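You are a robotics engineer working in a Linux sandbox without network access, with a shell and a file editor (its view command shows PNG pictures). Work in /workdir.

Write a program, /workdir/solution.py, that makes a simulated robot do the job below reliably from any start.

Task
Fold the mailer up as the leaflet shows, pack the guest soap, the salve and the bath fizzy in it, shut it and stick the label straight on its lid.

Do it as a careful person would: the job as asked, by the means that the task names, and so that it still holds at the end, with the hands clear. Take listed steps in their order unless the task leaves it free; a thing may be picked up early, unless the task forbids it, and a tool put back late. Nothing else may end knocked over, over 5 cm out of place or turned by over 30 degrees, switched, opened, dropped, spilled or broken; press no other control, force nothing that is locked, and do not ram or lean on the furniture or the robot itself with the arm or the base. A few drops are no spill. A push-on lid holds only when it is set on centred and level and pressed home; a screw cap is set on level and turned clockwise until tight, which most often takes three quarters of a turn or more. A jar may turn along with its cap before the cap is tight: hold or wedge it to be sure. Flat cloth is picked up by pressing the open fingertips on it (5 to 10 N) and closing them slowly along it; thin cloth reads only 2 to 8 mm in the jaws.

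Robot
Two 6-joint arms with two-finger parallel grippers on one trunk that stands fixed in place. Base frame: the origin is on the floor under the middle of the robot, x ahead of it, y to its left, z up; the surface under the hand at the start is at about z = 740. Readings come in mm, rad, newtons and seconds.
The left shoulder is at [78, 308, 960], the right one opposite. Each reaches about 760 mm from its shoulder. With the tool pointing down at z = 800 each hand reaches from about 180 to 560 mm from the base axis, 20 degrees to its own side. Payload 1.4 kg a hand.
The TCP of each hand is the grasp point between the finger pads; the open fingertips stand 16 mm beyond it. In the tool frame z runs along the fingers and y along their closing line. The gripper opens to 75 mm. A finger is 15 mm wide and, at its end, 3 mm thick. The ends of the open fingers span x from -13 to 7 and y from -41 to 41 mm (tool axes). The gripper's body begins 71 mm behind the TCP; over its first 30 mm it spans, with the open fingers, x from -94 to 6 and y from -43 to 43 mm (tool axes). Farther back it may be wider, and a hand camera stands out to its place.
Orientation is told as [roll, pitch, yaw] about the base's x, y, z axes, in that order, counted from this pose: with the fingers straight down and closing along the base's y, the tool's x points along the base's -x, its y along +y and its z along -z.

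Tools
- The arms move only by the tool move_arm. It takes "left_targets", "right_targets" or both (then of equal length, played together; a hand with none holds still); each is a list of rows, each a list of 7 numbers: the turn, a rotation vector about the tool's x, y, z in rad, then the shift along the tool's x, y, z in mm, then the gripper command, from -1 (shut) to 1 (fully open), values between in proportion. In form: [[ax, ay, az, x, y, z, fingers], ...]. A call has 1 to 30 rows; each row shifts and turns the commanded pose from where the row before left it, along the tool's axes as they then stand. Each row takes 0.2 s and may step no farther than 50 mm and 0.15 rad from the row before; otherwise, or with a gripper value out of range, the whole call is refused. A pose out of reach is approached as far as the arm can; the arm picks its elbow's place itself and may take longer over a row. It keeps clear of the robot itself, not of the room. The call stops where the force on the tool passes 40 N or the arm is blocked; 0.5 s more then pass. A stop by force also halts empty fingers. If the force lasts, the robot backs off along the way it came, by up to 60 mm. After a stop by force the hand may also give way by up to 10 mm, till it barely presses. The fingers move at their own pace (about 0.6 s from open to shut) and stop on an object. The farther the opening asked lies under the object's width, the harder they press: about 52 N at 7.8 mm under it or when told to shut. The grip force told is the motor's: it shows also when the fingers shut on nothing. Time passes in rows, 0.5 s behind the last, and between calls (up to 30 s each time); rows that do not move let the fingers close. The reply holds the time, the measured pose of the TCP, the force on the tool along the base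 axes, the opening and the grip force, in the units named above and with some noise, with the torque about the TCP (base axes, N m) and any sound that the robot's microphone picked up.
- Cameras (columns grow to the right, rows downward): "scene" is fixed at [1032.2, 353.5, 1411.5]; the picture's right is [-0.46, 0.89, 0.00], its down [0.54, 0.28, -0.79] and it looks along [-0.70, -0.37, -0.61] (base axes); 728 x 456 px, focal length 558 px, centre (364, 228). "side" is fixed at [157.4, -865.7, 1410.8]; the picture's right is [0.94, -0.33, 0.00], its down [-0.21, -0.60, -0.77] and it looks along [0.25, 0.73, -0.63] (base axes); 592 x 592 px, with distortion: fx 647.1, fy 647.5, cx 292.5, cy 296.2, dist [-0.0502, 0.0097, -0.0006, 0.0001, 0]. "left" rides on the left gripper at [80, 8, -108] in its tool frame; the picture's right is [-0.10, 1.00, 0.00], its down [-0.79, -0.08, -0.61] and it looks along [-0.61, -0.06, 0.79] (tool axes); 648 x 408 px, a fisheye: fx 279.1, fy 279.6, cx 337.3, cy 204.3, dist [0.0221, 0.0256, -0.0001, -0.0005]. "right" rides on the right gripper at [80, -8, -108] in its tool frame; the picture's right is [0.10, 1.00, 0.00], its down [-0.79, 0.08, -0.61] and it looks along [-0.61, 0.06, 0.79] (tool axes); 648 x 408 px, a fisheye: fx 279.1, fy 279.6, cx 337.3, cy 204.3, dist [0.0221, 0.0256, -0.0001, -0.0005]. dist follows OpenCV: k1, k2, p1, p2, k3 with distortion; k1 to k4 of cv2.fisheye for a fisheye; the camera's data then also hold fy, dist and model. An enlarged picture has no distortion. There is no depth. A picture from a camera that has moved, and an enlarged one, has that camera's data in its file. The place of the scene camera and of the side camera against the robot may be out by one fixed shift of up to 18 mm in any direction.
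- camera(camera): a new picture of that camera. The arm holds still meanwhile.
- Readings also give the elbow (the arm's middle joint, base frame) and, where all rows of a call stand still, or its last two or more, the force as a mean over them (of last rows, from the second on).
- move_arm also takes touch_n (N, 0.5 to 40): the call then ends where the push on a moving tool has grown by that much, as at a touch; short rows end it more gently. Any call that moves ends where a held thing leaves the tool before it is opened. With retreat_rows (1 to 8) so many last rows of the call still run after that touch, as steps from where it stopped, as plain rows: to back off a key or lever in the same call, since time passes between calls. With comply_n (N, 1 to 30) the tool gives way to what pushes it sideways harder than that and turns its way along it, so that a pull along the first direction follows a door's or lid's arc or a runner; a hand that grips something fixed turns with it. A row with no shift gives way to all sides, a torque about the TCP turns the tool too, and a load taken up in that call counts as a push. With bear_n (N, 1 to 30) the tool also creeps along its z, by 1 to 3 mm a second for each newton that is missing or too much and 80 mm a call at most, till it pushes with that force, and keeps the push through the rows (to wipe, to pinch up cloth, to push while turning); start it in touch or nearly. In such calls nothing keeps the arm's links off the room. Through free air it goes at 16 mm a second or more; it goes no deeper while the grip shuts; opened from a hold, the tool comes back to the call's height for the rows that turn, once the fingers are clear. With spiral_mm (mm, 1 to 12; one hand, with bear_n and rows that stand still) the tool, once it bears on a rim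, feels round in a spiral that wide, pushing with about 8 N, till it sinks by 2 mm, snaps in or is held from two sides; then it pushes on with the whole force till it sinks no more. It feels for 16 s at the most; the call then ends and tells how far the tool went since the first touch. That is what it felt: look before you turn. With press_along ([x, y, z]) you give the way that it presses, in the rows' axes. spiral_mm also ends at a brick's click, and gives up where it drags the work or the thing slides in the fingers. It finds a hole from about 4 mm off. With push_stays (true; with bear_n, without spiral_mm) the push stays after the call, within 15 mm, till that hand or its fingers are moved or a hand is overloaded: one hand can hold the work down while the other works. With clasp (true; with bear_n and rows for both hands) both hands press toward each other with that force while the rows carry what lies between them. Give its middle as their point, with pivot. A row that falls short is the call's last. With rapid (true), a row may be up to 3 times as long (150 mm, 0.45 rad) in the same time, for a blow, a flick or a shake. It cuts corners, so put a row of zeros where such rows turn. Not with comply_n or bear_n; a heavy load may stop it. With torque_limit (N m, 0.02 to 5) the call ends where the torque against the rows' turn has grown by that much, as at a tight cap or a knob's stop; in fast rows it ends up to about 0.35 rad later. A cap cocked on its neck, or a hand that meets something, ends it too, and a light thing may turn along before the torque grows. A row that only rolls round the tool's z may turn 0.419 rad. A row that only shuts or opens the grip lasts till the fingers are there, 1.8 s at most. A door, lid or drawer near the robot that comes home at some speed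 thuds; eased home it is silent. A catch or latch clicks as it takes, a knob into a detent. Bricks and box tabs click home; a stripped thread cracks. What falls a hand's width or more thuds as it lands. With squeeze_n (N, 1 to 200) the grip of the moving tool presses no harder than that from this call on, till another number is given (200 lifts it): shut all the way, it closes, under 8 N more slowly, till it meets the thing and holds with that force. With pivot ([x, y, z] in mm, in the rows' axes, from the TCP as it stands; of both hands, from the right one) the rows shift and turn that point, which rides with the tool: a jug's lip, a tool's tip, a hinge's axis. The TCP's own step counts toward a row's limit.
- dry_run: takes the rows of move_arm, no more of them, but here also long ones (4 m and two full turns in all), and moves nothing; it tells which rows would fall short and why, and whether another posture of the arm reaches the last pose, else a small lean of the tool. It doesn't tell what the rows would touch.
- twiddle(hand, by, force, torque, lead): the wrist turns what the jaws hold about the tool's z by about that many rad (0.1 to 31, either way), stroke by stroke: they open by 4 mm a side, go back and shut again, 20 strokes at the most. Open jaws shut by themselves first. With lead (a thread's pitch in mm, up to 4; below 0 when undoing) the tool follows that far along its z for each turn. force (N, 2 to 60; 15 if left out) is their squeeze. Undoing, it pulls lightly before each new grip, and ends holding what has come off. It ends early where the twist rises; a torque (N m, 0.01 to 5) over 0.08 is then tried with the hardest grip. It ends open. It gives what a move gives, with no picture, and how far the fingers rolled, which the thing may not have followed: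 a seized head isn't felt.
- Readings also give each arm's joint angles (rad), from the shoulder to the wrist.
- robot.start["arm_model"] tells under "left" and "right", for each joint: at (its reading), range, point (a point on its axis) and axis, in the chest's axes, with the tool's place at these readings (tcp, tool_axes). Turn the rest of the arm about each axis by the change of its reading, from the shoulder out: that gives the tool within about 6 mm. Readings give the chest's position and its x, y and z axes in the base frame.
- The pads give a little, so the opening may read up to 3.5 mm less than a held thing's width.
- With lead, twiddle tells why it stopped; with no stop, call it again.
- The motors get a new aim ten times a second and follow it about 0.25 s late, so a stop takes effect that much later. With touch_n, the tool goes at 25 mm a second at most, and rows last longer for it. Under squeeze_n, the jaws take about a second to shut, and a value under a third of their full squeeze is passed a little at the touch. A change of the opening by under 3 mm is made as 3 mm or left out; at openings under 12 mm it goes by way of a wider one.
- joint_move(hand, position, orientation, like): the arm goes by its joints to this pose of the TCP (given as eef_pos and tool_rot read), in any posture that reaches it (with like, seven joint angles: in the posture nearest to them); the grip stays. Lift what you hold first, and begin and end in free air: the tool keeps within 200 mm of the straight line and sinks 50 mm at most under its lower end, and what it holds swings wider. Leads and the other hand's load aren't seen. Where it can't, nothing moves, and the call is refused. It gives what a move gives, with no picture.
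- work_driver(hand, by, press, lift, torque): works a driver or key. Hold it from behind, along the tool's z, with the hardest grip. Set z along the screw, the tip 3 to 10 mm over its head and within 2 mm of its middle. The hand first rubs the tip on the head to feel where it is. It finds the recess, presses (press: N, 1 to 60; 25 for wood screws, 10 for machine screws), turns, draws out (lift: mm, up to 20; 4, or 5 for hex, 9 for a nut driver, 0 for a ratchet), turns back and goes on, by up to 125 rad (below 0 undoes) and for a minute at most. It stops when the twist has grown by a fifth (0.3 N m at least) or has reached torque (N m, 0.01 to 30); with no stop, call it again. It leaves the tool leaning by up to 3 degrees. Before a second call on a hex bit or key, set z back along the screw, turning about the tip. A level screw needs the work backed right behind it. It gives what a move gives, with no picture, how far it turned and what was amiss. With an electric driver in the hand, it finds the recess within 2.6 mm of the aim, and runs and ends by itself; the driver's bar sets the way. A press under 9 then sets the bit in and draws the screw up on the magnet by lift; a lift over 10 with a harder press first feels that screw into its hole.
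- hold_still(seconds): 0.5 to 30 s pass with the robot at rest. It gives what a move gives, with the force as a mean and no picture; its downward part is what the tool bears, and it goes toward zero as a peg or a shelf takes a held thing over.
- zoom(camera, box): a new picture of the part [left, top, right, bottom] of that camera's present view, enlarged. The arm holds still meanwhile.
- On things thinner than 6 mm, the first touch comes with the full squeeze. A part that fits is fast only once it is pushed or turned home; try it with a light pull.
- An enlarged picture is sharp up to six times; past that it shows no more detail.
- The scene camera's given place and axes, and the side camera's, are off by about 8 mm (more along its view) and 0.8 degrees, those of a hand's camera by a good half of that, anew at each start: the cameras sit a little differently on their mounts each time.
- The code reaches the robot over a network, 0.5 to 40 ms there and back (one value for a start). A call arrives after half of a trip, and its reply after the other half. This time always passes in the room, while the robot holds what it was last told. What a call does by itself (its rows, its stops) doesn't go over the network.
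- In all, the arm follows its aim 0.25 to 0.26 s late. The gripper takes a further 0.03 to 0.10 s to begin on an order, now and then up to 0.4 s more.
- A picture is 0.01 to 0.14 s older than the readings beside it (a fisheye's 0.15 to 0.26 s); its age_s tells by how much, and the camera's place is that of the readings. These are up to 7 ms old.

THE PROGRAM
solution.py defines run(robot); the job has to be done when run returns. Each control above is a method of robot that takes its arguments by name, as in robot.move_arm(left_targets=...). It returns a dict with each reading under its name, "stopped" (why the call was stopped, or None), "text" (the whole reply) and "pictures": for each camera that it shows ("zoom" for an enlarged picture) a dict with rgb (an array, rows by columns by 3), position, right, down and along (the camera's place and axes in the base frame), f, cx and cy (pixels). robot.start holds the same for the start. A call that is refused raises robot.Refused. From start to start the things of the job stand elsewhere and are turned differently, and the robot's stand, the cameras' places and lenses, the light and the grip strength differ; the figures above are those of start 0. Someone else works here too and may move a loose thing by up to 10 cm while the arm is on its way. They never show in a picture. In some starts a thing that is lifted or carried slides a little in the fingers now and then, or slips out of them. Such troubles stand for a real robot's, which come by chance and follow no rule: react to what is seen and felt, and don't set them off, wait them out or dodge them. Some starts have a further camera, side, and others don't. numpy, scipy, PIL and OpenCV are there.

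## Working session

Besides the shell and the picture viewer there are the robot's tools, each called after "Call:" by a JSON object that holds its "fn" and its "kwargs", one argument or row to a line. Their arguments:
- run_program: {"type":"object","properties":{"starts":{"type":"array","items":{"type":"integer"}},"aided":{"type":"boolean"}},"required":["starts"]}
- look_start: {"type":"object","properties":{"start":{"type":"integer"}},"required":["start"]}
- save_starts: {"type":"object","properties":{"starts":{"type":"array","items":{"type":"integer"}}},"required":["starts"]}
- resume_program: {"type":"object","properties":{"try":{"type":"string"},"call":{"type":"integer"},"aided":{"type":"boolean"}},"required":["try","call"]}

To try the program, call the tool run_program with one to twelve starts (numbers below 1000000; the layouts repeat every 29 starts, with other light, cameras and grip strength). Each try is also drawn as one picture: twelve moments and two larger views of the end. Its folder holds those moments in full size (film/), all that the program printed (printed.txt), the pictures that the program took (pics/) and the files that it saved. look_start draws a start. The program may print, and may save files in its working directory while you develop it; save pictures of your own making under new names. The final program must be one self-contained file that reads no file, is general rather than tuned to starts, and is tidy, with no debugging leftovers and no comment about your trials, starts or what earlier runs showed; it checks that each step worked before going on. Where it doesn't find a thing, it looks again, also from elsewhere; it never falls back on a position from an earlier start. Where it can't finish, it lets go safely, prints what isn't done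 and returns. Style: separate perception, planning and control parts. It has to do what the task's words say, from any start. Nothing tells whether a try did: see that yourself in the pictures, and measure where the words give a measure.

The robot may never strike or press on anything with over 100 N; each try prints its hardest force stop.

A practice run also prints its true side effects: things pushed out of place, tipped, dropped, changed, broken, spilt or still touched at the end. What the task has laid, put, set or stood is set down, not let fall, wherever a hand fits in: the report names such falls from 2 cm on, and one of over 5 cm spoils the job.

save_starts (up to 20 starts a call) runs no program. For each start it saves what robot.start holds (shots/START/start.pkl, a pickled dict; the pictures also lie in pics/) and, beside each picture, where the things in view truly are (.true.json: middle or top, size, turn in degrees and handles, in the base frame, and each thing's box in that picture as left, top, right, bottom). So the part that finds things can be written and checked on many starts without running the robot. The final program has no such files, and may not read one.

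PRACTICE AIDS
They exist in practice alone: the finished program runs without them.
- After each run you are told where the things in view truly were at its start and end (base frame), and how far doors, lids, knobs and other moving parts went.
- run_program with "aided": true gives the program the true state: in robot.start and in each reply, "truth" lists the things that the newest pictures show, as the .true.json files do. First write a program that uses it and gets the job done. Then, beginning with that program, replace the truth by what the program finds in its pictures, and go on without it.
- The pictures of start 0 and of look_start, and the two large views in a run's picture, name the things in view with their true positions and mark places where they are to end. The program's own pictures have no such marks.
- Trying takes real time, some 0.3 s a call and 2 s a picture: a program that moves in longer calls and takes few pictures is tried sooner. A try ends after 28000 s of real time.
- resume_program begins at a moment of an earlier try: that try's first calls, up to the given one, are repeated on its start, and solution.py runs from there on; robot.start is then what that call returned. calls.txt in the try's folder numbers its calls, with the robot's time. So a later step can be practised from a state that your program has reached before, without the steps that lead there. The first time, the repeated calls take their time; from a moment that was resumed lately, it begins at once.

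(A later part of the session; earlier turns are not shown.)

```bash
cd /workdir && python3 - <<'E'
s=open('src/60_job.py').read()
a=s.index('    def overfold_back_wall'); b=s.index('        self.mark(f"swing')
s=s[:a]+'''    def overfold_back_wall(self, degrees):
        self.observe("back")
        start, end = plan_overswing(self.room, "right", self.box)
        self.go("right", [self.last["right"].but(opening=14), holding_flap(*start, 14)] + 2 * [holding_flap(*start)])
        braced = [self.last["left"].but(force=4 * DOWN - newtons * FORWARD) for newtons in (0, 1, 2, 3, 4)]
        self.go_both({"right": swing_lid(start, end, effort=1 / 24), "left": braced})
'''+s[b:]
s=s.replace('anchor_front_wall(0)','[anchor_front_wall()]')
s=s.replace('''    def go_both(''','''    def rebase(self, box):
        """The box is found to be here; what the hands were last told stays the same in the room."""
        change = inverse(box) @ self.box
        for hand, step in self.last.items():
            step = for_hand(hand, [step])[0]
            self.last[hand] = for_hand(hand, [step.but(pose=change @ step.pose)])[0]
        self.box = box

    def go_both(''')
open('src/60_job.py','w').write(s)
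s=open('src/45_folds.py').read()
a=s.index('def anchor_front_wall'); b=s.index('def fold_ear')
s=s[:a]+'''def anchor_front_wall():
    """The half-raised wall is held down on the table, by a hand that leans away from the lid."""
    return holding_front(62, 42, 0, 66, 14).but(force=4 * DOWN)


'''+s[b:]
open('src/45_folds.py','w').write(s)
s=open('des.py').read().replace("def observe(s,*a): s.box=on_table(*place_of(s.sim.frame())); s.angles","def observe(s,*a): B=on_table(*place_of(s.sim.frame())); s.box=B if s.box is None else s.box; s.rebase(B); s.angles"); open('des.py','w').write(s)
s=open('exp/dev.py').read().replace("truth_of(job); b=tbox(job); job.box=on_table(b[0]+BOXOFF[0],b[1]+BOXOFF[1],b[3]); say","FRESH[0]=True; truth_of(job); b=tbox(job); job.rebase(on_table(b[0]+BOXOFF[0],b[1]+BOXOFF[1],b[3])); say"); open('exp/dev.py','w').write(s)
E
cat exp/e24.py; cat > exp/e29.py <<'E'
Job.observe=true_observe
def run(robot):
    job=begin(robot); rig=job.rig; job.last={}; job.angles={}; true_room(job,(538,-426,-72),(576,303,112),715,250); job.observe()
    PEEK.update(['down','meet','pressed','let go'])
    job.fold_walls(on_table(385,-22,-90)); checkpoint(job,'caught')
    job.overfold_back_wall(158); checkpoint(job,'pressed')
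E
python3 build.py; python3 tmp/d8.py 2 2>&1 | sed 's/np.float64//g' | grep -v '^pin\|^lift' | cut -c1-200;  python3 build.py exp/e29.py runs/027_start3/ck_flat.pkl
```

```text
Job.observe=true_observe; PEEK.update(('rolled up','raised','left','rolled','done','ears'))
def run(robot):
    job=begin(robot); rig=job.rig; true_room(job,(538,-426,-72),(576,303,112),715,250); job.observe()
    job.fold_walls(on_table(380,-35,-90)); checkpoint(job,'second')
    job.raise_front_wall(job.second); job.mark('let go','front')
    if job.angles['front']<25: return
    job.fold_front_wall(); job.rest(); checkpoint(job,'walls')
    for h in HANDS: job.fold_ears(h)
    job.mark('ears'); checkpoint(job,'ears')
    job.fold_side('left',on_table(370,-35,-90)); checkpoint(job,'raised'); job.roll_side('left')
heave (0, 50, 6) [86 24  6] t34 [334.7, -17.5, -86.2] back=72 lid=14 rf=33 | 
tilt t49 [383.7, -16.1, -87.5] back=31 rf=41 | 
catch t54 [399.5, -12.6, -88.9] front=42 back=40 lid=10 rf=29 | 
swing (130, -4, 26) t59 [404.8, -7.6, -87.0] front=49 back=122 lid=7 rf=19 | 
down t60 [404.0, -7.2, -87.6] front=52 back=119 lid=11 rf=22 | 
route short left 8
meet t72 [357.3, 0.2, -75.6] front=26 back=106 lid=24 rf=21 | 
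   ! {'Lbody/lid': (2.8), 'Lbody/tuck': (1.2)} go_both<go<overfold_back_wall self.go("right", leave_flap(end), 80) [[0, 13, 144, 3, 24, -112]]
left t73 [315.7, 6.9, -80.0] front=26 back=80 lid=13 rf=21 | 
   ! {'Lbody/lid': (3.2), 'Lbody/tuck': (0.4)} go_both<go<overfold_back_wall self.go("left", press) [[32, 34, 109, 26, 66, -49]]
pressed t80 [306.9, 3.6, -77.1] front=26 back=90 lid=20 rf=21 | Lbody/lid 1.2
   ! {'Lbody/lid': (0.5)} go_both<go<overfold_back_wall self.go("left", leave, 80) [[20, 51, 65, 65, 59, -64]]
let go t82 [280.2, -10.9, -74.0] front=26 back=73 lid=9 rf=20 | 
heave (0, 55, 10) [82 40 10] t34 [310.4, -163.3, -88.8] back=76 lid=5 rf=43 | 
tilt t50 [391.9, -163.0, -89.1] back=34 lid=-4 rf=50 | 
catch t54 [388.6, -161.2, -89.2] front=61 back=39 lid=6 rf=25 | 
swing (130, 14, 50) t61 [387.5, -156.9, -89.9] front=64 back=105 lid=20 rf=52 | 
down t61 [386.7, -157.8, -90.6] front=62 back=107 lid=20 rf=49 | 
route short left 7
   ! {'LIMIT left 3': 0} travel<do<overfold_back_wall self.do("left", meet) [[38, 70, 22, 72, 66, -48]]
   ! {'Lbody/tuck': (2.6), 'Lbody/lid': (6.6), 'Lbody/left flap': (0.5)} go_both<go<do<overfold_back_wall self.do("left", meet) [[43, 59, 57, 49, 68, -42]]
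meet t79 [322.4, -170.0, -81.9] front=34 back=52 lid=16 rf=32 | 
   ! {'Lbody/left flap': (0.5)} go_both<go<overfold_back_wall self.go("right", leave_flap(end), 80) [[-28, -16, 167, 3, 33, -105]]
left t80 [322.4, -170.1, -81.9] front=34 back=52 lid=16 rf=32 | 
   ! {'Lbody/left flap': (0.9)} go_both<go<overfold_back_wall self.go("left", press) [[48, 51, 78, 35, 69, -38]]
pressed t88 [316.6, -172.8, -80.4] front=34 back=52 lid=15 rf=32 | 
   ! {'Lbody/left flap': (0.8), 'LIMIT left 3': 0} go_both<go<overfold_back_wall self.go("left", leave, 80) [[36, 78, 14, 82, 59, -51]]
let go t90 [336.6, -158.8, -90.5] front=34 back=52 lid=14 rf=32 | 
resume at call 88
```

Call:
{"fn": "resume_program", "kwargs": {
  "try": "027_start3",
  "call": 88,
  "aided": true
}}

```text
start 3: the program ran to its end; ended at 193 s after 41 calls; force stops 0; side effects: none; picture: runs/049_start3/film.png
truly, at the start (base frame, mm): mailer middle [417.0, -44.0, 741.0], turned -102.0 degrees; guest soap middle [525.0, 282.0, 757.0], turned 115.0 degrees; mailer inside top [420.0, -45.0, 743.0], turned -102.0 degrees; salve middle [602.0, 278.0, 756.0], turned 107.0 degrees; bath fizzy middle [620.0, 357.0, 756.0], turned -68.0 degrees; label middle [502.0, -438.0, 815.0], turned -72.0 degrees; body wash bottle middle [249.0, 667.0, 1155.0], turned 3.0 degrees; body wash bottle middle [368.0, 668.0, 1155.0], turned -3.0 degrees; body lotion bottle middle [249.0, 666.0, 842.0], turned 0.0 degrees; body wash bottle middle [309.0, 713.0, 1155.0], turned -1.0 degrees; body lotion bottle middle [132.0, 661.0, 842.0], turned 1.0 degrees; body lotion bottle middle [367.0, 664.0, 842.0], turned 1.0 degrees; body lotion bottle middle [310.0, 706.0, 842.0], turned 7.0 degrees; body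 wash bottle middle [426.0, 713.0, 1155.0], turned 7.0 degrees; body wash bottle middle [485.0, 672.0, 1155.0], turned 0.0 degrees; body lotion bottle middle [74.0, 706.0, 842.0], turned 5.0 degrees
truly, at the end (base frame, mm): mailer middle [276.0, 24.0, 741.0], turned -93.0 degrees; guest soap middle [525.0, 282.0, 757.0], turned 115.0 degrees; mailer inside top [280.0, 23.0, 743.0], turned -93.0 degrees; salve middle [602.0, 278.0, 756.0], turned 107.0 degrees; bath fizzy middle [620.0, 357.0, 756.0], turned -68.0 degrees; label middle [502.0, -438.0, 815.0], turned -72.0 degrees; mailer right lid wing middle [355.0, -88.0, 852.0], turned to 8.8 degrees (shut 90.0, open 0.0); mailer right back ear middle [334.0, -99.0, 768.0], turned to -0.6 degrees (shut 90.0, open 0.0); mailer left lid wing middle [369.0, 127.0, 851.0], turned to 0.1 degrees (shut 90.0, open 0.0); mailer right inner wall middle [266.0, -168.0, 742.0], turned to -0.0 degrees (shut 90.0, open 0.0); mailer right wall top middle [268.0, -136.0, 742.0], turned to -0.0 degrees (shut 90.0, open 0.0); mailer lid middle [364.0, 19.0, 850.0], turned to 1.0 degrees (shut 90.0, open 0.0); mailer right outer wall middle [269.0, -104.0, 742.0], turned to 0.1 degrees (shut 90.0, open 0.0); mailer tuck flap middle [385.0, 18.0, 927.0], turned to 0.2 degrees (shut 90.0, open 0.0); mailer left back ear middle [346.0, 140.0, 768.0], turned to -1.3 degrees (shut 90.0, open 0.0); mailer back wall middle [340.0, 20.0, 769.0], turned to 73.3 degrees (shut 90.0, open 0.0)
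truly, parts that move: mailer right inner wall turns from 90 (shut) to 0 (open) degrees: -0 at the start, -0 to -0 on the way, -0 at the end; mailer right wall top turns from 90 (shut) to 0 (open) degrees: -0 at the start, -0 to -0 on the way, -0 at the end; mailer left inner wall turns from 90 (shut) to 0 (open) degrees: -0 at the start, -0 to -0 on the way, -0 at the end; mailer right outer wall turns from 90 (shut) to 0 (open) degrees: 0.1 at the start, 0 to 0.7 on the way, 0.1 at the end; mailer right front ear turns from 90 (shut) to 0 (open) degrees: 0 at the start, 0 to 0 on the way, 0 at the end; mailer left wall top turns from 90 (shut) to 0 (open) degrees: -0 at the start, -0 to -0 on the way, -0 at the end; mailer right back ear turns from 90 (shut) to 0 (open) degrees: 0 at the start, -0.6 to 0.1 on the way, -0.6 at the end; mailer left outer wall turns from 90 (shut) to 0 (open) degrees: 0.1 at the start, 0 to 1.6 on the way, 0 at the end
```

```bash
cd /workdir && ./last.sh 4 400
```

```text
runs/049_start3 11:23
observe [335. -22. 742. -90.   0.] {}
pin left (30, 172) 0 [16, 0] 20
lift t114 #94 L[-30.3 166.4   1.2] F[-5. -1. 20.] g0.0 R[126.9 174.8  25.6] F[-2. 10. -1.] g40.0 | rf=8 | box [335. -22. 742. -90.   0.]
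pin left (10, -20) 15 [0, 0] 22
heave (0, 50, 6) [86 24  6] t136 #101 L[-14.3 -23.9   1. ] F[ 0. -0. 14.] g0.0 R[108.1  58.9 116.1] F[1. 2. 1.] g2.2 | rf=28 back=80 lid=4 | box [333. -18. 742. -88.   0.]
tilt t153 #108 L[-67.  -95.7  98.3] F[ 1. -1.  1.] g64.4 R[101.1 159.5  71.6] F[ -1. -10.   0.] g2.2 | rf=41 back=38 lo=2 | box [393. -13. 759. -90.  15.]
catch t159 #110 L[-68.2 -76.3  36.2] F[2. 1. 1.] g6.7 R[105.2 133.2  93.5] F[ 0.  1. -1.] g2.2 | rf=25 front=45 lo=1 lid=4 back=48 | box [390. -11. 747. -90.   5.]
CHECKPOINT caught call 111
observe [390. -11. 747. -90.   5.] {'back': 48.2}
swing (130, -4, 22) t166 #114 L[-72.1 -83.2  33.9] F[-6. -3.  0.] g2.5 R[108.2 -20.8  91.7] F[7. 1. 4.] g2.2 | rf=-2 front=60 lid=3 | box [380.   3. 744. -90.   1.]
down t167 #115 L[-73.2 -82.5  34.4] F[-6. -3.  0.] g2.5 R[109.3 -20.3  88.4] F[5. 0. 7.] g2.2 | rf=-3 front=60 lid=3 | box [381.   4. 744. -91.   1.]
observe [386.   4. 741. -93.   0.] {'back': 128.0}
route short left 4
meet t180 #121 L[-47.9  22.3  47.3] F[1. 4. 0.] g0.0 R[125.6 -10.3  85.5] F[ 2. -1.  5.] g2.0 | rf=-5 lbe=-1 back=131 lid=-1 rbe=-1 ro=1 | box [385.   4. 741. -92.   0.]
left t181 #123 L[-49.2  18.6  46.6] F[ 0.  4. -1.] g0.0 R[150.1 -26.5 105.6] F[-2. -1. -4.] g49.8 | rf=9 back=84 lid=1 lbe=-1 rbe=-1 | box [296.  22. 741. -94.   0.]
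pressed t189 #125 L[-52.2  -8.7  20.5] F[ 0.  1. -0.] g0.0 R[150.1 -26.5 105.6] F[-1.  0. -3.] g49.8 | back=84 rf=9 lbe=-1 rbe=-1 lid=1 | box [276.  24. 742. -93.   0.]
let go t192 #127 L[-74.8  96.1  85.6] F[2. 7. 1.] g0.0 R[150.1 -26.5 105.6] F[-1. -1. -4.] g49.8 | rf=9 rbe=-1 lid=1 lbe=-1 back=73 | box [276.  24. 741. -93.   0.]
CHECKPOINT pressed call 129
```

View /workdir/tmp/m.png

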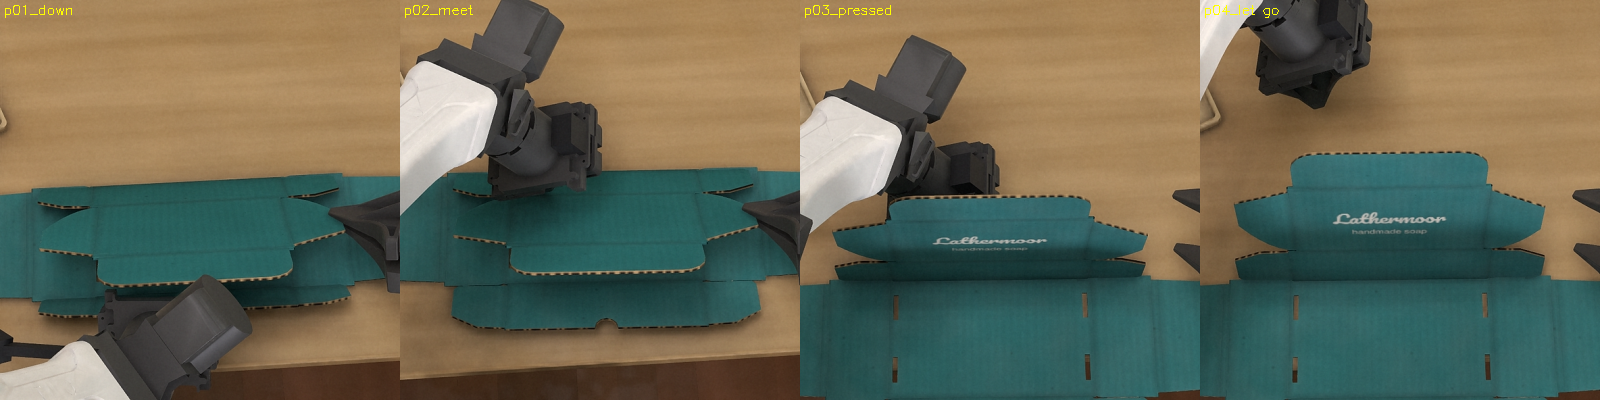

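```bash
cd /workdir
cat > exp/e30.py <<'E'
Job.observe=true_observe
def run(robot):
    job=self=begin(robot); rig=job.rig
    PEEK.update(['left','pressed','let go','take'])
    self.observe("back")
    start, end = plan_overswing(self.room, "right", self.box)
    self.go("right", [self.last["right"].but(opening=14), holding_flap(*start, 14)] + 2 * [holding_flap(*start)])
    braced = [self.last["left"].but(force=4 * DOWN - newtons * FORWARD) for newtons in (0, 1, 2, 3, 4)]
    self.go_both({"right": swing_lid(start, end, effort=1 / 24), "left": braced})
    self.go("right", [holding_flap(*end).but(force=10 * DOWN)])
    self.leave_front_wall("left")
    self.observe("back")
    meet, press, leave = press_back_wall(self.angles["back"], 158)
    self.do("left", meet); job.end=end; job.mark('meet'); checkpoint(job,'meet')
    h=self.here('right'); n=panel_frames({'back':135})['back'][:3,2]
    self.go_both({'left':press[:3],'right':[h,h.but(10*n,opening=20),h.but(30*n,opening=60)]},60); job.mark('take')
    self.go('right',[self.last['right'].but(back=50)],80); job.mark('left')
    self.go("left", press[3:])
    self.rig.wait(SETTING_TIME)
    self.mark("pressed", "back")
    self.go("left", leave, 80)
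    self.mark("let go", "back"); checkpoint(job,'pressed')
E
python3 build.py exp/e30.py runs/049_start3/ck_caught.pkl
```

```text
resume at call 111
```

Call:
{"fn": "resume_program", "kwargs": {
  "try": "049_start3",
  "call": 111,
  "aided": true
}}

```text
start 3: the program ran to its end; ended at 194 s after 20 calls; force stops 0; side effects: none; picture: runs/050_start3/film.png
truly, at the start (base frame, mm): mailer middle [417.0, -44.0, 741.0], turned -102.0 degrees; guest soap middle [525.0, 282.0, 757.0], turned 115.0 degrees; mailer inside top [420.0, -45.0, 743.0], turned -102.0 degrees; salve middle [602.0, 278.0, 756.0], turned 107.0 degrees; bath fizzy middle [620.0, 357.0, 756.0], turned -68.0 degrees; label middle [502.0, -438.0, 815.0], turned -72.0 degrees; body wash bottle middle [249.0, 667.0, 1155.0], turned 3.0 degrees; body wash bottle middle [368.0, 668.0, 1155.0], turned -3.0 degrees; body lotion bottle middle [249.0, 666.0, 842.0], turned 0.0 degrees; body wash bottle middle [309.0, 713.0, 1155.0], turned -1.0 degrees; body lotion bottle middle [132.0, 661.0, 842.0], turned 1.0 degrees; body lotion bottle middle [367.0, 664.0, 842.0], turned 1.0 degrees; body lotion bottle middle [310.0, 706.0, 842.0], turned 7.0 degrees; body wash bottle middle [426.0, 713.0, 1155.0], turned 7.0 degrees; body wash bottle middle [485.0, 672.0, 1155.0], turned 0.0 degrees; body lotion bottle middle [74.0, 706.0, 842.0], turned 5.0 degrees
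truly, at the end (base frame, mm): mailer middle [276.0, -10.0, 741.0], turned -72.0 degrees; guest soap middle [525.0, 282.0, 757.0], turned 115.0 degrees; mailer inside top [280.0, -9.0, 743.0], turned -72.0 degrees; salve middle [602.0, 278.0, 756.0], turned 107.0 degrees; bath fizzy middle [620.0, 357.0, 756.0], turned -68.0 degrees; label middle [502.0, -438.0, 815.0], turned -72.0 degrees; mailer right inner wall middle [337.0, -192.0, 742.0], turned to -0.0 degrees (shut 90.0, open 0.0); mailer right wall top middle [327.0, -162.0, 742.0], turned to -0.0 degrees (shut 90.0, open 0.0); mailer right outer wall middle [317.0, -131.0, 742.0], turned to 0.1 degrees (shut 90.0, open 0.0); mailer right back ear middle [375.0, -104.0, 768.0], turned to -0.1 degrees (shut 90.0, open 0.0); mailer right front ear middle [238.0, -149.0, 755.0], turned to 0.0 degrees (shut 90.0, open 0.0); mailer right lid wing middle [391.0, -86.0, 852.0], turned to 8.2 degrees (shut 90.0, open 0.0); mailer lid middle [359.0, 17.0, 850.0], turned to 0.6 degrees (shut 90.0, open 0.0); mailer tuck flap middle [379.0, 24.0, 928.0], turned to 0.2 degrees (shut 90.0, open 0.0); mailer left lid wing middle [325.0, 120.0, 851.0], turned to 0.1 degrees (shut 90.0, open 0.0); mailer back wall middle [338.0, 10.0, 770.0], turned to 73.9 degrees (shut 90.0, open 0.0)
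truly, parts that move: mailer right inner wall turns from 90 (shut) to 0 (open) degrees: -0 at the start, -0 to -0 on the way, -0 at the end; mailer right wall top turns from 90 (shut) to 0 (open) degrees: -0 at the start, -0 to -0 on the way, -0 at the end; mailer left inner wall turns from 90 (shut) to 0 (open) degrees: -0 at the start, -0 to -0 on the way, -0 at the end; mailer right outer wall turns from 90 (shut) to 0 (open) degrees: 0.1 at the start, 0 to 0.5 on the way, 0.1 at the end; mailer right front ear turns from 90 (shut) to 0 (open) degrees: 0 at the start, 0 to 0 on the way, 0 at the end; mailer left wall top turns from 90 (shut) to 0 (open) degrees: -0 at the start, -0 to -0 on the way, -0 at the end; mailer right back ear turns from 90 (shut) to 0 (open) degrees: 0 at the start, -0.1 to 0.1 on the way, -0.1 at the end; mailer left outer wall turns from 90 (shut) to 0 (open) degrees: 0.1 at the start, 0 to 1.6 on the way, 0.4 at the end
```

```bash
cd /workdir && ./last.sh 4 400
```

```text
runs/050_start3 11:27
observe [390. -11. 747. -90.   5.] {'back': 48.2}
observe [386.   4. 741. -93.   0.] {'back': 128.0}
route short left 4
meet t180 #120 L[-47.6  22.   47.1] F[ 2.  7. -0.] g0.0 R[125.7 -10.7  85.1] F[-1.  1. -1.] g2.0 | rf=-6 lbe=-1 back=131 lid=-2 | box [385.   4. 741. -93.   0.]
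CHECKPOINT meet call 121
take t182 #122 L[-52.9  -3.6  28.5] F[ 1.  0. -1.] g0.0 R[130.8 -34.1  55.1] F[1. 0. 3.] g59.9 | back=81 rf=8 lid=1 lbe=-1 | box [280.  -9. 741. -72.   0.]
left t183 #124 L[-52.8  -3.6  28.5] F[ 0.  1. -1.] g0.0 R[177.8 -41.1  71.7] F[-1. -0. -4.] g59.9 | back=81 lid=1 lbe=-1 rf=8 | box [280.  -9. 742. -72.   0.]
pressed t190 #127 L[-52.7  -8.9  20.5] F[-0. -0.  2.] g0.0 R[177.9 -41.1  71.7] F[-1.  0. -4.] g59.9 | back=81 lbe=-1 lid=1 rf=8 | box [276. -10. 741. -72.   0.]
let go t193 #129 L[-73.8  95.3  84.2] F[-1. -8. -0.] g0.0 R[177.9 -41.1  71.7] F[-0. -1. -3.] g59.9 | rf=8 lid=1 back=74 | box [276. -10. 741. -72.   0.]
CHECKPOINT pressed call 131
```

```bash
cd /workdir && ls runs/050_start3/film; tail -12 runs/050_start3/calls.txt | cut -c1-200; python3 -c "
import pickle,numpy as np
from lib import *
np.set_printoptions(suppress=True,precision=1)
for h,c,r,F,T,s in pickle.load(open('runs/050_start3/rec.pkl','rb')):
    q=joint_angles(h,r); t,P,D=arm_chain(q); tau=(joint_angles(h,c)-q)*JOINT_STIFFNESS
    w=np.linalg.solve(np.c_[np.cross(D,t[:3,3]-P)/1000,D],tau)
    print(h,(c[:3,3]-r[:3,3]),w[:3]*(1,SIDE[h],1),w[3:].round(2).tolist(),F,T.round(2).tolist())
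"
```

```text
00_93s.png
01_101s.png
02_112s.png
03_119s.png
04_129s.png
05_136s.png
06_144s.png
07_153s.png
08_163s.png
09_175s.png
10_190s.png
11_194s.png
120 179.6 s move_arm
121 180.6 s hold_still
122 181.9 s move_arm
123 182.0 s zoom
124 183.3 s move_arm
125 183.3 s zoom
126 184.3 s move_arm
127 189.8 s hold_still
128 189.8 s zoom
129 192.8 s move_arm
130 192.8 s zoom
131 193.8 s hold_still
right [-2.   2.3  3.2] [-16.2   3.9   4.4] [-0.45, -2.75, -3.54] [ 1.8 -0.8 -0.1] [0.06, -0.02, -0.04]
right [-8.   1.8 -5.2] [-0.9 -1.3 14.5] [-4.94, 2.44, 2.9] [ 0.9 -4.8  4.7] [0.35, 0.01, 0.09]
left [  4.1 -13.8   4.9] [-1.8  4.5 -2.4] [2.36, -1.55, 1.24] [-0.7  3.5  0.4] [-0.28, -0.1, -0.07]
right [ -4.   -5.3 -11.7] [-9.5  2.  18.5] [-5.58, 1.54, -0.36] [-0.1 -3.6  4.7] [0.53, -0.15, 0.26]
left [-1.6  2.2  0.7] [-8.9 13.7  7.5] [2.62, -1.09, 1.21] [ 2.5 -2.6 -2.4] [-0.03, -0.02, -0.06]
left [-1.6  0.3 -0.5] [ 1.1 -0.4  0.2] [-0.11, 0.45, -0.08] [ 1.6 -1.1 -0.4] [0.03, -0.01, 0.02]
left [-0.6 -0.2 -1. ] [-1.8  0.4 -2. ] [0.35, -0.47, -0.34] [ 5.  -2.   0.1] [0.1, -0.06, 0.0]
left [-7.3  3.2 -1.3] [ 6.3 -2.5  2.1] [-1.33, 2.33, 0.92] [ 7.1 -2.  -0.3] [-0.01, 0.05, -0.02]
left [-1.2  0.2  0.4] [-10.1   3.5   1.1] [1.01, -2.48, -0.99] [ 0.2 -0.6 -0.9] [0.06, 0.0, 0.03]
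right [ 0.3  0.2 -0.2] [-5.1  6.4  7.3] [-1.67, -0.15, -1.5] [ 0.4 -1.   2.8] [0.03, 0.07, 0.1]
right [-0.5  1.8  2.6] [-8.4  9.6 13.1] [-2.51, -0.57, -2.71] [-0.1  1.  -3.7] [-0.05, -0.03, -0.02]
left [-1.7  0.5 -0.6] [-10.3   3.3  -0.3] [1.08, -2.56, -1.09] [0.2 0.3 2.6] [0.03, 0.07, 0.02]
left [-1.4  1.3  1.5] [13.1 -2.5  4.5] [-1.1, 3.36, 1.64] [-8.2  1.8 -0.1] [-0.09, -0.07, -0.02]
```

```bash
cd /workdir
python3 - <<'E'
s=open('src/45_folds.py').read()
a=s.index('def press_back_wall'); b=s.index('def catch_front_wall'); s=s[:a]+s[b:]
s=s.replace('''    y, first, last = {"front": (-84, (-45, 30, -5), (0, 16, 0)),
                      "back": (84, (-70, 39, 3), (-120, 49, -32))}[wall]''','''    y, farthest, first, last = {"front": (-84, OVERFOLD, (-45, 30, -5), (0, 16, 0)),
                                "back": (69, 132, (-70, 39, 3), (-120, 49, -32))}[wall]''').replace('np.linspace(-25, OVERFOLD, 9)','np.linspace(-25, farthest, 9)')
open('src/45_folds.py','w').write(s)
E
cat > exp/e31.py <<'E'
Job.observe=true_observe
def run(robot):
    job=self=begin(robot); rig=job.rig
    PEEK.update(['raised','rolled'])
    job.withdraw('left',(20,20,60)); job.rest('left')
    slack=(76,4,job.end[2]); job.go('right',swing_lid(job.end,slack,effort=0)+leave_flap(slack),80); job.mark('free'); checkpoint(job,'free')
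    job.take_front_wall('right',on_table(385,-22,-90)); job.mark('taken'); job.fold_ears('left'); job.mark('ears'); job.fold_side('left'); checkpoint(job,'raised')
    job.observe()
    st=roll_wing(); job.do('left',st[:6]); job.mark('s5'); close(job,'s5','right',(-91,40,45),45); job.go('left',st[6:]); job.mark('roof'); close(job,'roof','right',(-91,40,45),45)
    for i,w in enumerate(squeeze_wing()): job.go('left',[w],20); job.mark(str(i))
    close(job,'near','right',(-91,30,30),45)
    h=job.here('left').but((0,0,4),opening=45); job.go('left',[h]*4+[h.but((0,-30,90))]); job.mark('done'); close(job,'done','scene',(-90,0,30),60)
    checkpoint(job,'done')
E
python3 build.py exp/e31.py runs/050_start3/ck_meet.pkl
```

```text
resume at call 121
```

Call:
{"fn": "resume_program", "kwargs": {
  "try": "050_start3",
  "call": 121,
  "aided": true
}}

```text
start 3: the program ran to its end; ended at 274 s after 46 calls; force stops 0; side effects: wj mailer front is still touched; picture: runs/051_start3/film.png
truly, at the start (base frame, mm): mailer middle [417.0, -44.0, 741.0], turned -102.0 degrees; guest soap middle [525.0, 282.0, 757.0], turned 115.0 degrees; mailer inside top [420.0, -45.0, 743.0], turned -102.0 degrees; salve middle [602.0, 278.0, 756.0], turned 107.0 degrees; bath fizzy middle [620.0, 357.0, 756.0], turned -68.0 degrees; label middle [502.0, -438.0, 815.0], turned -72.0 degrees; body wash bottle middle [249.0, 667.0, 1155.0], turned 3.0 degrees; body wash bottle middle [368.0, 668.0, 1155.0], turned -3.0 degrees; body lotion bottle middle [249.0, 666.0, 842.0], turned 0.0 degrees; body wash bottle middle [309.0, 713.0, 1155.0], turned -1.0 degrees; body lotion bottle middle [132.0, 661.0, 842.0], turned 1.0 degrees; body lotion bottle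 middle [367.0, 664.0, 842.0], turned 1.0 degrees; body lotion bottle middle [310.0, 706.0, 842.0], turned 7.0 degrees; body wash bottle middle [426.0, 713.0, 1155.0], turned 7.0 degrees; body wash bottle middle [485.0, 672.0, 1155.0], turned 0.0 degrees; body lotion bottle middle [74.0, 706.0, 842.0], turned 5.0 degrees
truly, at the end (base frame, mm): mailer middle [399.0, -13.0, 741.0], turned -90.0 degrees; guest soap middle [525.0, 282.0, 757.0], turned 115.0 degrees; mailer inside top [403.0, -13.0, 743.0], turned -90.0 degrees; salve middle [602.0, 278.0, 756.0], turned 107.0 degrees; bath fizzy middle [620.0, 357.0, 756.0], turned -68.0 degrees; label middle [502.0, -438.0, 815.0], turned -72.0 degrees; mailer right front ear middle [339.0, -132.0, 769.0], turned to 0.0 degrees (shut 90.0, open 0.0); mailer front wall middle [339.0, -12.0, 770.0], turned to 83.6 degrees (shut 90.0, open 0.0); mailer left front ear middle [364.0, 86.0, 772.0], turned to 82.7 degrees (shut 90.0, open 0.0); mailer right outer wall middle [398.0, -140.0, 742.0], turned to 0.6 degrees (shut 90.0, open 0.0); mailer right wall top middle [398.0, -172.0, 742.0], turned to 1.2 degrees (shut 90.0, open 0.0); mailer left outer wall middle [400.0, 114.0, 747.0], turned to 10.8 degrees (shut 90.0, open 0.0); mailer left wall top middle [400.0, 146.0, 754.0], turned to 13.0 degrees (shut 90.0, open 0.0); mailer left inner wall middle [400.0, 172.0, 772.0], turned to 11.3 degrees (shut 90.0, open 0.0); mailer right inner wall middle [398.0, -204.0, 743.0], turned to -0.0 degrees (shut 90.0, open 0.0); mailer right back ear middle [479.0, -133.0, 755.0], turned to 0.5 degrees (shut 90.0, open 0.0)
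truly, parts that move: mailer right lid wing turns from 90 (shut) to 0 (open) degrees: 24.9 at the start, -5.5 to 26.2 on the way, 5.2 at the end; mailer left front ear turns from 90 (shut) to 0 (open) degrees: 0.4 at the start, -0 to 142.2 on the way, 82.7 at the end; mailer front wall turns from 90 (shut) to 0 (open) degrees: 44.8 at the start, 29.9 to 92.4 on the way, 83.6 at the end; mailer right back ear turns from 90 (shut) to 0 (open) degrees: 0.1 at the start, -0.1 to 0.5 on the way, 0.5 at the end; mailer left outer wall turns from 90 (shut) to 0 (open) degrees: 0.7 at the start, 0 to 57.7 on the way, 10.8 at the end; mailer lid turns from 90 (shut) to 0 (open) degrees: 4.4 at the start, -1.8 to 6.1 on the way, -0.1 at the end; mailer left wall top turns from 90 (shut) to 0 (open) degrees: -0 at the start, -0 to 27.7 on the way, 13 at the end; mailer right outer wall turns from 90 (shut) to 0 (open) degrees: 0.2 at the start, 0 to 2.6 on the way, 0.6 at the end
```

```bash
cd /workdir && ./last.sh 3 450
```

```text
runs/051_start3 11:32
free t191 #125 L[-300.9 -109.7  219.1] F[-0.  4.  1.] g0.0 R[150.3  86.1 131.9] F[-2. -6.  1.] g49.8 | rf=5 lid=1 back=74 front=30 | box [389.  18. 741. -92.   0.]
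CHECKPOINT free call 126
observe [389.  18. 741. -92.   0.] {'front': 29.9}
taken t203 #130 L[-331.3  -92.9  219.1] F[1. 4. 1.] g0.0 R[ 39.4 -46.2  42.7] F[-5.  3.  3.] g2.5 | front=82 back=70 rf=5 | box [399.  -3. 742. -88.   0.]
observe [399.  -3. 742. -88.   0.] {'back': 70.1}
ear t216 #134 L[-70.6  34.8  24.6] F[-1.  1.  2.] g0.0 R[ 57.4 -63.8  42.6] F[-0.  1.  6.] g2.5 | lbe=-2 front=83 back=26 | box [398.  -6. 741. -89.   0.]
observe [398.  -6. 741. -89.   0.] {'front': 83.1}
ear t232 #139 L[-67.8 -31.6  33. ] F[-4. -3.  0.] g0.0 R[ 55.5 -61.7  42.6] F[-0.  0.  6.] g2.5 | lfe=142 front=83 lbe=-2 back=26 | box [399.  -7. 741. -89.   0.]
ears t236 #140 L[-166.  -31.  137.] F[ 1. -2. -3.] g0.0 R[ 55.5 -61.7  42.6] F[-0.  2.  5.] g2.5 | front=83 lfe=83 | box [399.  -7. 741. -89.   0.]
observe [399.  -7. 741. -89.   0.] {}
rolled up t240 #144 L[-212.8    1.4   69.3] F[ 1. -4.  1.] g40.0 R[ 62.2 -63.3  48.2] F[-5.  2.  4.] g2.5 | front=83 ro=3 rt=2 lfe=83 lbe=-2 | box [397. -10. 750. -89.   4.]
pinch t244 #146 L[-180.4    2.4   47.5] F[ 1.  0. -1.] g2.0 R[ 57.3 -65.8  42.4] F[-1. -0.  9.] g2.5 | li=25 lt=19 front=84 lo=9 ro=1 lfe=83 lbe=-1 rt=1 | box [396. -10. 742. -90.   0.]
raised t254 #148 L[-107.8   -8.3  105.9] F[-9. -3.  6.] g2.2 R[ 58.2 -64.7  42.2] F[ 2. -1.  9.] g2.5 | li=20 lt=28 front=92 lo=58 lfe=88 ro=2 rt=1 lbe=-1 | box [398. -13. 751. -91.  10.]
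left t256 #150 L[-152.2   -6.3  119.9] F[ 2.  2. -3.] g20.2 R[ 58.2 -64.3  42.3] F[ 2. -0. 11.] g2.5 | front=83 li=10 ro=1 lt=13 lfe=83 rt=1 lo=29 | box [399. -13. 741. -90.   0.]
CHECKPOINT raised call 151
observe [399. -13. 741. -90.   0.] {}
s5 t263 #154 L[-93.6 -13.8  52.5] F[-2. -0.  3.] g58.2 R[ 53.1 -63.3  42.3] F[ 1. -0. 10.] g2.5 | lfe=83 lo=11 front=84 lt=13 li=11 ro=1 lbe=-1 rt=1 | box [399. -13. 741. -90.   0.]
roof t264 #156 L[-81.9 -15.   34.7] F[-2. -2.  2.] g32.8 R[ 53.1 -63.3  42.3] F[ 0. -0.  9.] g2.5 | lfe=88 lo=11 front=84 lt=13 ro=1 li=11 lbe=-1 rt=1 back=29 | box [399. -13. 741. -90.   0.]
0 t266 #158 L[-86.7 -14.2  25.1] F[-5. -4.  3.] g30.0 R[ 53.1 -63.2  42.3] F[ 1. -0.  8.] g2.5 | lfe=84 lo=11 front=84 lt=13 li=11 ro=1 lbe=-1 rt=1 back=29 | box [399. -13. 741. -90.   0.]
1 t266 #159 L[-91.2 -16.8  23.6] F[ 5.  4. -2.] g21.8 R[ 53.1 -63.2  42.3] F[ 2. -0. 10.] g2.5 | lfe=84 lo=11 front=84 lt=13 li=11 ro=1 lbe=-1 rt=1 back=29 | box [399. -13. 741. -90.   0.]
2 t268 #160 L[-94.  -16.9  24.6] F[ 3.  3. -2.] g14.8 R[ 53.1 -63.2  42.3] F[ 1. -2. 10.] g2.5 | lfe=84 lo=11 front=84 lt=13 li=11 ro=1 lbe=-1 rt=1 back=29 | box [399. -13. 741. -90.   0.]
3 t268 #161 L[-95.6 -16.5  24.7] F[ 5.  4. -2.] g9.8 R[ 53.1 -63.2  42.3] F[ 2. -1. 10.] g2.5 | lfe=85 lo=11 front=84 lt=13 li=11 ro=1 lbe=-1 rt=1 back=29 | box [399. -13. 741. -90.   0.]
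4 t269 #162 L[-93.9 -15.7  22.5] F[-3. -2.  0.] g9.8 R[ 53.1 -63.2  42.3] F[ 0. -1.  8.] g2.5 | lfe=86 lo=11 front=84 lt=13 li=11 ro=1 lbe=-1 rt=1 back=29 | box [399. -13. 741. -90.   0.]
5 t270 #163 L[-94.5 -16.4  18.3] F[-1.  1.  3.] g9.8 R[ 53.1 -63.2  42.3] F[ 1. -2. 10.] g2.5 | lfe=85 lo=11 lt=13 front=84 li=11 ro=1 lbe=-1 rt=1 back=29 | box [399. -13. 741. -90.   0.]
done t273 #165 L[-94.  -46.2 108.9] F[ 1.  2. -2.] g44.8 R[ 53.1 -63.2  42.3] F[ 1. -1.  9.] g2.5 | front=84 lfe=83 ro=1 rt=1 lo=11 lt=13 li=11 | box [399. -13. 741. -90.   0.]
CHECKPOINT done call 167
```

```bash
cd /workdir && python3 - <<'E'
s=open('src/45_folds.py').read()
a=s.index('def fold_ear'); b=s.index('def inner_wall')
s=s[:a]+'''def fold_front_ear():
    """The stroke that pushes the ear round, and the one that leaves it."""
    def push(angle):
        heading, *lean = (np.interp(angle, (-25, OVERFOLD), ends) for ends in ((-45, 0), (30, 16), (-5, 0)))
        return pushing_panel("right front ear", (133, -84), {"front": 88, "right front ear": angle},
                             heading, lean, max(angle, 0) / 75)

    clear = push(50).but((0, 0, 30), back=30)
    return ([push(-25).but((25, -15, 60)), *map(push, np.linspace(-25, OVERFOLD, 9))],
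            [push(110), push(80), push(55), clear, clear.but((30, 0, 50))])


def fold_back_ear(wall):
    """The same behind, where the fingers slide off the ear's end so as not to push the free wall over."""
    def push(angle, reach, newtons=0.0):
        heading, *lean = (np.interp(angle, (-25, OVERFOLD), ends) for ends in ((-70, -120), (42, 49), (3, -32)))
        return pushing_panel("right back ear", (95 + reach, 80), {"back": wall, "right back ear": angle},
                             heading, lean, newtons)

    behind, past = push(-25, 42), push(118, 68)
    return ([behind.but((45, 0, 60)), behind.but((25, 0, 5)), behind]
            + [push(angle, reach, angle / 65) for angle, reach in
               ((0, 40), (25, 38), (50, 35), (75, 31), (95, 32), (112, 37), (126, 43))],
            [push(124, 56, 1), past, past.but((20, -15, 50)), past.but((70, -20, 90))])


'''+s[b:]
open('src/45_folds.py','w').write(s)
s=open('src/60_job.py').read()
s=s.replace("push, leave = fold_ear(wall, self.angles[wall])",'push, leave = fold_back_ear(self.angles[wall]) if wall == "back" else fold_front_ear()')
s=s.replace('''around.but(opening=0.0), holding_front(87)])
        self.carry_box(hand, goal)
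''','''around.but(opening=0.0)])
        self.mark("pinched")
        self.go(hand, [holding_front(100).but((0, 0, 5))])
        self.mark("stood")
        self.carry_box(hand, goal)
        self.go(hand, [holding_front(88).but((0, 0, 1))])
''').replace('''        self.do(hand, [around.but((0, -4, 0), back=45),''','''        self.do(hand, [around.but((0, -4, 0), back=45)])
        self.mark("above")
        self.do(hand, [around.but((0, -4, 0), back=45),''')
open('src/60_job.py','w').write(s)
s=open('exp/e31.py').read().split('\n'); del s[4:6]; s='\n'.join(s).replace("job.mark('ears');","job.observe('back'); checkpoint(job,'ears')\n    if job.angles['back']<60: return\n   "); open('exp/e32.py','w').write(s)
E
python3 build.py; cat > tmp/d10.py <<'E'
import sys; sys.path.insert(0,'/workdir')
from des import *
for b,f,l,mu in (((385,-22,-90),(538,-426,-72),740,(.5,.5,.5)),((385,-165,-90),(400,-510,-90),640,(.5,.4,.5)))[:int(sys.argv[1])]:
    job=scene(b,f,l,mu=mu,angles={'back':75,'front':30}); watch(job); G=on_table(385,b[1],-90)
    job.take_front_wall('right',G); job.fold_ears('left'); job.mark('ears')
E
python3 tmp/d10.py 2 | sed 's/np.float64//g' | cut -c1-220; python3 build.py exp/e32.py runs/051_start3/ck_free.pkl
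```

```text
above t4 [385.0, -22.0, -90.0] front=30 back=74 | 
pinched t6 [392.3, -18.1, -90.3] front=43 back=73 | 
stood t8 [389.4, -17.6, -89.3] front=95 back=74 | 
ear t21 [389.1, -20.9, -89.7] front=87 back=73 lbe=121 | 
   ! {'LIMnear Lbody~Rfin2-': 20, 'LIMnear Lbody~Rfin2+': 16} go_both<go<do<fold_ears self.do(hand, push) [[39, 34, 106, 30, 77, -50]]
ear t36 [389.5, -22.1, -89.8] front=87 back=73 lfe=140 lbe=66 | LIMnear Lbody~Rfin2+ 16
   ! {'LIMnear Lbody~Rfin2+': 18} go_both<go<fold_ears self.go(hand, leave, 80) [[21, 11, 113, 44, 69, -42]]
ears t39 [389.5, -22.1, -89.8] front=87 back=73 lfe=85 lbe=66 | 
above t4 [385.0, -165.0, -90.0] front=30 back=74 | 
pinched t7 [392.6, -161.8, -89.6] front=38 back=73 | 
stood t8 [390.4, -161.4, -89.2] front=96 back=74 | 
ear t22 [389.5, -164.5, -89.6] front=87 back=72 lbe=121 | 
   ! {'LIMnear Lbody~Rfin2-': 26, 'LIMnear Lbody~Rfin2+': 15} go_both<go<do<fold_ears self.do(hand, push) [[52, 54, 70, 43, 79, -37]]
ear t38 [389.5, -165.7, -89.8] front=87 back=72 lfe=140 lbe=67 | LIMnear Lbody~Rfin2+ 15
   ! {'LIMnear Lbody~Rfin2+': 17} go_both<go<fold_ears self.go(hand, leave, 80) [[40, 25, 95, 42, 74, -22]]
ears t41 [389.4, -165.7, -89.8] front=87 back=72 lfe=85 lbe=67 | 
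resume at call 126
```

Call:
{"fn": "resume_program", "kwargs": {
  "try": "051_start3",
  "call": 126,
  "aided": true
}}

```text
start 3: the program ran to its end; ended at 280 s after 47 calls; force stops 1, the hardest at 45 N; side effects: wj mailer front is still touched; picture: runs/052_start3/film.png
truly, at the start (base frame, mm): mailer middle [417.0, -44.0, 741.0], turned -102.0 degrees; guest soap middle [525.0, 282.0, 757.0], turned 115.0 degrees; mailer inside top [420.0, -45.0, 743.0], turned -102.0 degrees; salve middle [602.0, 278.0, 756.0], turned 107.0 degrees; bath fizzy middle [620.0, 357.0, 756.0], turned -68.0 degrees; label middle [502.0, -438.0, 815.0], turned -72.0 degrees; body wash bottle middle [249.0, 667.0, 1155.0], turned 3.0 degrees; body wash bottle middle [368.0, 668.0, 1155.0], turned -3.0 degrees; body lotion bottle middle [249.0, 666.0, 842.0], turned 0.0 degrees; body wash bottle middle [309.0, 713.0, 1155.0], turned -1.0 degrees; body lotion bottle middle [132.0, 661.0, 842.0], turned 1.0 degrees; body lotion bottle middle [367.0, 664.0, 842.0], turned 1.0 degrees; body lotion bottle middle [310.0, 706.0, 842.0], turned 7.0 degrees; body wash bottle middle [426.0, 713.0, 1155.0], turned 7.0 degrees; body wash bottle middle [485.0, 672.0, 1155.0], turned 0.0 degrees; body lotion bottle middle [74.0, 706.0, 842.0], turned 5.0 degrees
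truly, at the end (base frame, mm): mailer middle [396.0, -11.0, 742.0], turned -90.0 degrees; guest soap middle [525.0, 282.0, 757.0], turned 115.0 degrees; mailer inside top [400.0, -11.0, 743.0], turned -90.0 degrees; salve middle [602.0, 278.0, 756.0], turned 107.0 degrees; bath fizzy middle [620.0, 357.0, 756.0], turned -68.0 degrees; label middle [502.0, -438.0, 815.0], turned -72.0 degrees; mailer right front ear middle [338.0, -131.0, 769.0], turned to 0.0 degrees (shut 90.0, open 0.0); mailer front wall middle [337.0, -11.0, 770.0], turned to 85.1 degrees (shut 90.0, open 0.0); mailer left inner wall middle [396.0, 103.0, 811.0], turned to 65.1 degrees (shut 90.0, open 0.0); mailer right outer wall middle [397.0, -138.0, 742.0], turned to 0.7 degrees (shut 90.0, open 0.0); mailer left front ear middle [362.0, 86.0, 771.0], turned to 85.3 degrees (shut 90.0, open 0.0); mailer left wall top middle [395.0, 125.0, 790.0], turned to 26.4 degrees (shut 90.0, open 0.0); mailer right wall top middle [397.0, -171.0, 742.0], turned to 1.2 degrees (shut 90.0, open 0.0); mailer left outer wall middle [396.0, 106.0, 764.0], turned to 50.7 degrees (shut 90.0, open 0.0); mailer right back ear middle [464.0, -130.0, 767.0], turned to -0.1 degrees (shut 90.0, open 0.0); mailer left back ear middle [440.0, 92.0, 776.0], turned to 71.6 degrees (shut 90.0, open 0.0)
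truly, parts that move: mailer right lid wing turns from 90 (shut) to 0 (open) degrees: -5.5 at the start, -5.5 to 5.2 on the way, 5.2 at the end; mailer left lid wing turns from 90 (shut) to 0 (open) degrees: 0.1 at the start, 0.1 to 0.1 on the way, 0.1 at the end; mailer left back ear turns from 90 (shut) to 0 (open) degrees: -1.3 at the start, -1.3 to 124.4 on the way, 71.6 at the end; mailer back wall turns from 90 (shut) to 0 (open) degrees: 131.3 at the start, 67 to 131.3 on the way, 68.2 at the end; mailer lid turns from 90 (shut) to 0 (open) degrees: -1.8 at the start, -1.8 to 0.9 on the way, 0.2 at the end; mailer right back ear turns from 90 (shut) to 0 (open) degrees: -0.1 at the start, -0.1 to -0.1 on the way, -0.1 at the end; mailer right outer wall turns from 90 (shut) to 0 (open) degrees: 0.3 at the start, 0 to 2.4 on the way, 0.7 at the end; mailer right wall top turns from 90 (shut) to 0 (open) degrees: -0 at the start, -0 to 1.2 on the way, 1.2 at the end
```

```bash
cd /workdir && ./last.sh 3 450 | sed 's/F\[[^]]*\]//g; s/ r[ot]=[0-9]//g'
```

```text
runs/052_start3 11:38
observe [389.  18. 741. -92.   0.] {'front': 29.9}
above t199 #129 L[-288.7 -106.9  219.1]  g0.0 R[  71.1 -104.9   56.7]  g35.8 | front=30 back=74 rf=5 lid=1 | box [389.  18. 741. -92.   0.]
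pinched t202 #131 L[-288.7 -107.   219.1]  g0.0 R[ 38.9 -67.5  36.4]  g2.5 | front=60 back=73 rf=5 lid=1 | box [404.  31. 741. -94.   0.]
stood t203 #132 L[-288.7 -107.   219.1]  g0.0 R[ 42.4 -40.6  45. ]  g2.5 | front=96 back=72 rf=5 | box [403.  30. 742. -91.   0.]
taken t206 #134 L[-331.3  -92.8  219.1]  g0.0 R[ 41.1 -51.4  43.8]  g2.5 | front=85 back=71 rf=5 | box [392.  -5. 741. -88.   0.]
observe [392.  -5. 741. -88.   0.] {'back': 71.2}
ear t219 #138 L[-71.1  30.7  35.7]  g0.0 R[ 55.3 -60.4  43.7]  g2.5 | lbe=124 front=85 back=67 | box [392.  -5. 741. -88.   0.]
observe [392.  -5. 741. -88.   0.] {'front': 85.3}
ear t235 #143 L[-67.3 -30.4  30.1]  g0.0 R[ 55.4 -59.7  43.6]  g2.5 | lfe=146 front=86 lbe=72 back=68 | box [393.  -6. 741. -89.   0.]
observe [393.  -6. 741. -89.   0.] {'back': 67.5}
CHECKPOINT ears call 146
observe [393.  -6. 741. -89.   0.] {}
rolled up t244 #150 L[-211.9    0.8   68.5]  g40.0 R[ 64.8 -59.4  48. ]  g2.5 | front=85 lbe=72 lfe=85 | box [394. -13. 749. -89.   4.]
pinch t248 #152 L[-179.6    0.4   46.9]  g2.0 R[ 58.7 -60.3  43.2]  g2.5 | li=24 lt=19 front=86 lo=10 lfe=85 lbe=72 | box [393.  -9. 741. -89.   0.]
raised t258 #154 L[-103.4   -6.6  106. ]  g2.2 R[ 58.8 -59.1  43. ]  g2.5 | li=18 lt=21 front=92 lo=65 lfe=89 lbe=78 | box [396. -11. 749. -90.   8.]
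left t261 #156 L[-150.8   -7.8  118.4]  g19.9 R[ 58.7 -58.9  43.1]  g2.5 | front=85 li=10 lt=9 lfe=85 lo=34 lbe=72 | box [396. -11. 741. -90.   0.]
CHECKPOINT raised call 157
observe [396. -11. 741. -90.   0.] {}
s5 t267 #160 L[-91.9 -13.3  53. ]  g57.7 R[ 54.8 -60.7  43.1]  g2.5 | lt=55 lfe=105 lo=91 li=35 front=85 lbe=102 | box [396. -11. 741. -90.   0.]
   [162] stopped in row 5 (left hand): the held thing left the tool; the commanded pose is now the measured one
roof t270 #162 L[-82.8  -9.4  42.4]  g30.2 R[ 54.4 -60.1  43.9]  g2.5 | lt=24 li=110 lfe=90 lo=90 lbe=89 front=85 back=67 | box [396. -11. 741. -90.   0.]
0 t271 #164 L[-82.1 -11.2  34. ]  g32.5 R[ 54.5 -60.   43.8]  g2.5 | li=112 lt=24 lfe=100 lo=91 lbe=92 front=85 back=67 | box [396. -11. 741. -90.   0.]
1 t272 #165 L[-83.7 -10.8  35.2]  g31.1 R[ 54.5 -59.9  43.8]  g2.5 | li=112 lt=24 lfe=90 lo=90 lbe=90 front=85 back=68 | box [396. -11. 741. -90.   0.]
2 t274 #166 L[-85.8  -9.7  36.4]  g29.7 R[ 54.5 -59.9  43.8]  g2.5 | lt=24 li=112 lfe=90 lo=90 lbe=89 front=85 back=68 | box [396. -11. 741. -90.   0.]
3 t274 #167 L[-86.6  -9.9  36.2]  g29.4 R[ 54.5 -59.9  43.8]  g2.5 | lt=24 li=112 lfe=90 lo=90 lbe=89 front=85 back=68 | box [396. -11. 741. -90.   0.]
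4 t275 #168 L[-85.5 -10.6  35. ]  g28.8 R[ 54.5 -59.8  43.8]  g2.5 | lt=24 li=112 lfe=90 lo=90 lbe=90 front=85 back=68 | box [396. -11. 741. -90.   0.]
   [169] stopped in row 2 (left hand): the force on the tool passed its limit at 45 N (the readings are from after the stop); the commanded pose is now the measured one
5 t276 #169 L[-83.8  -8.6  40.4]  g28.8 R[ 54.6 -59.8  44. ]  g2.5 | lt=25 li=112 lfe=90 lo=90 lbe=89 front=85 back=68 | box [397. -11. 742. -90.   0.]
done t279 #171 L[-84.8 -39.9 126.4]  g44.8 R[ 54.5 -59.7  44. ]  g2.5 | front=85 li=65 lfe=85 lt=26 lo=51 lbe=72 | box [396. -11. 742. -90.   0.]
CHECKPOINT done call 173
```

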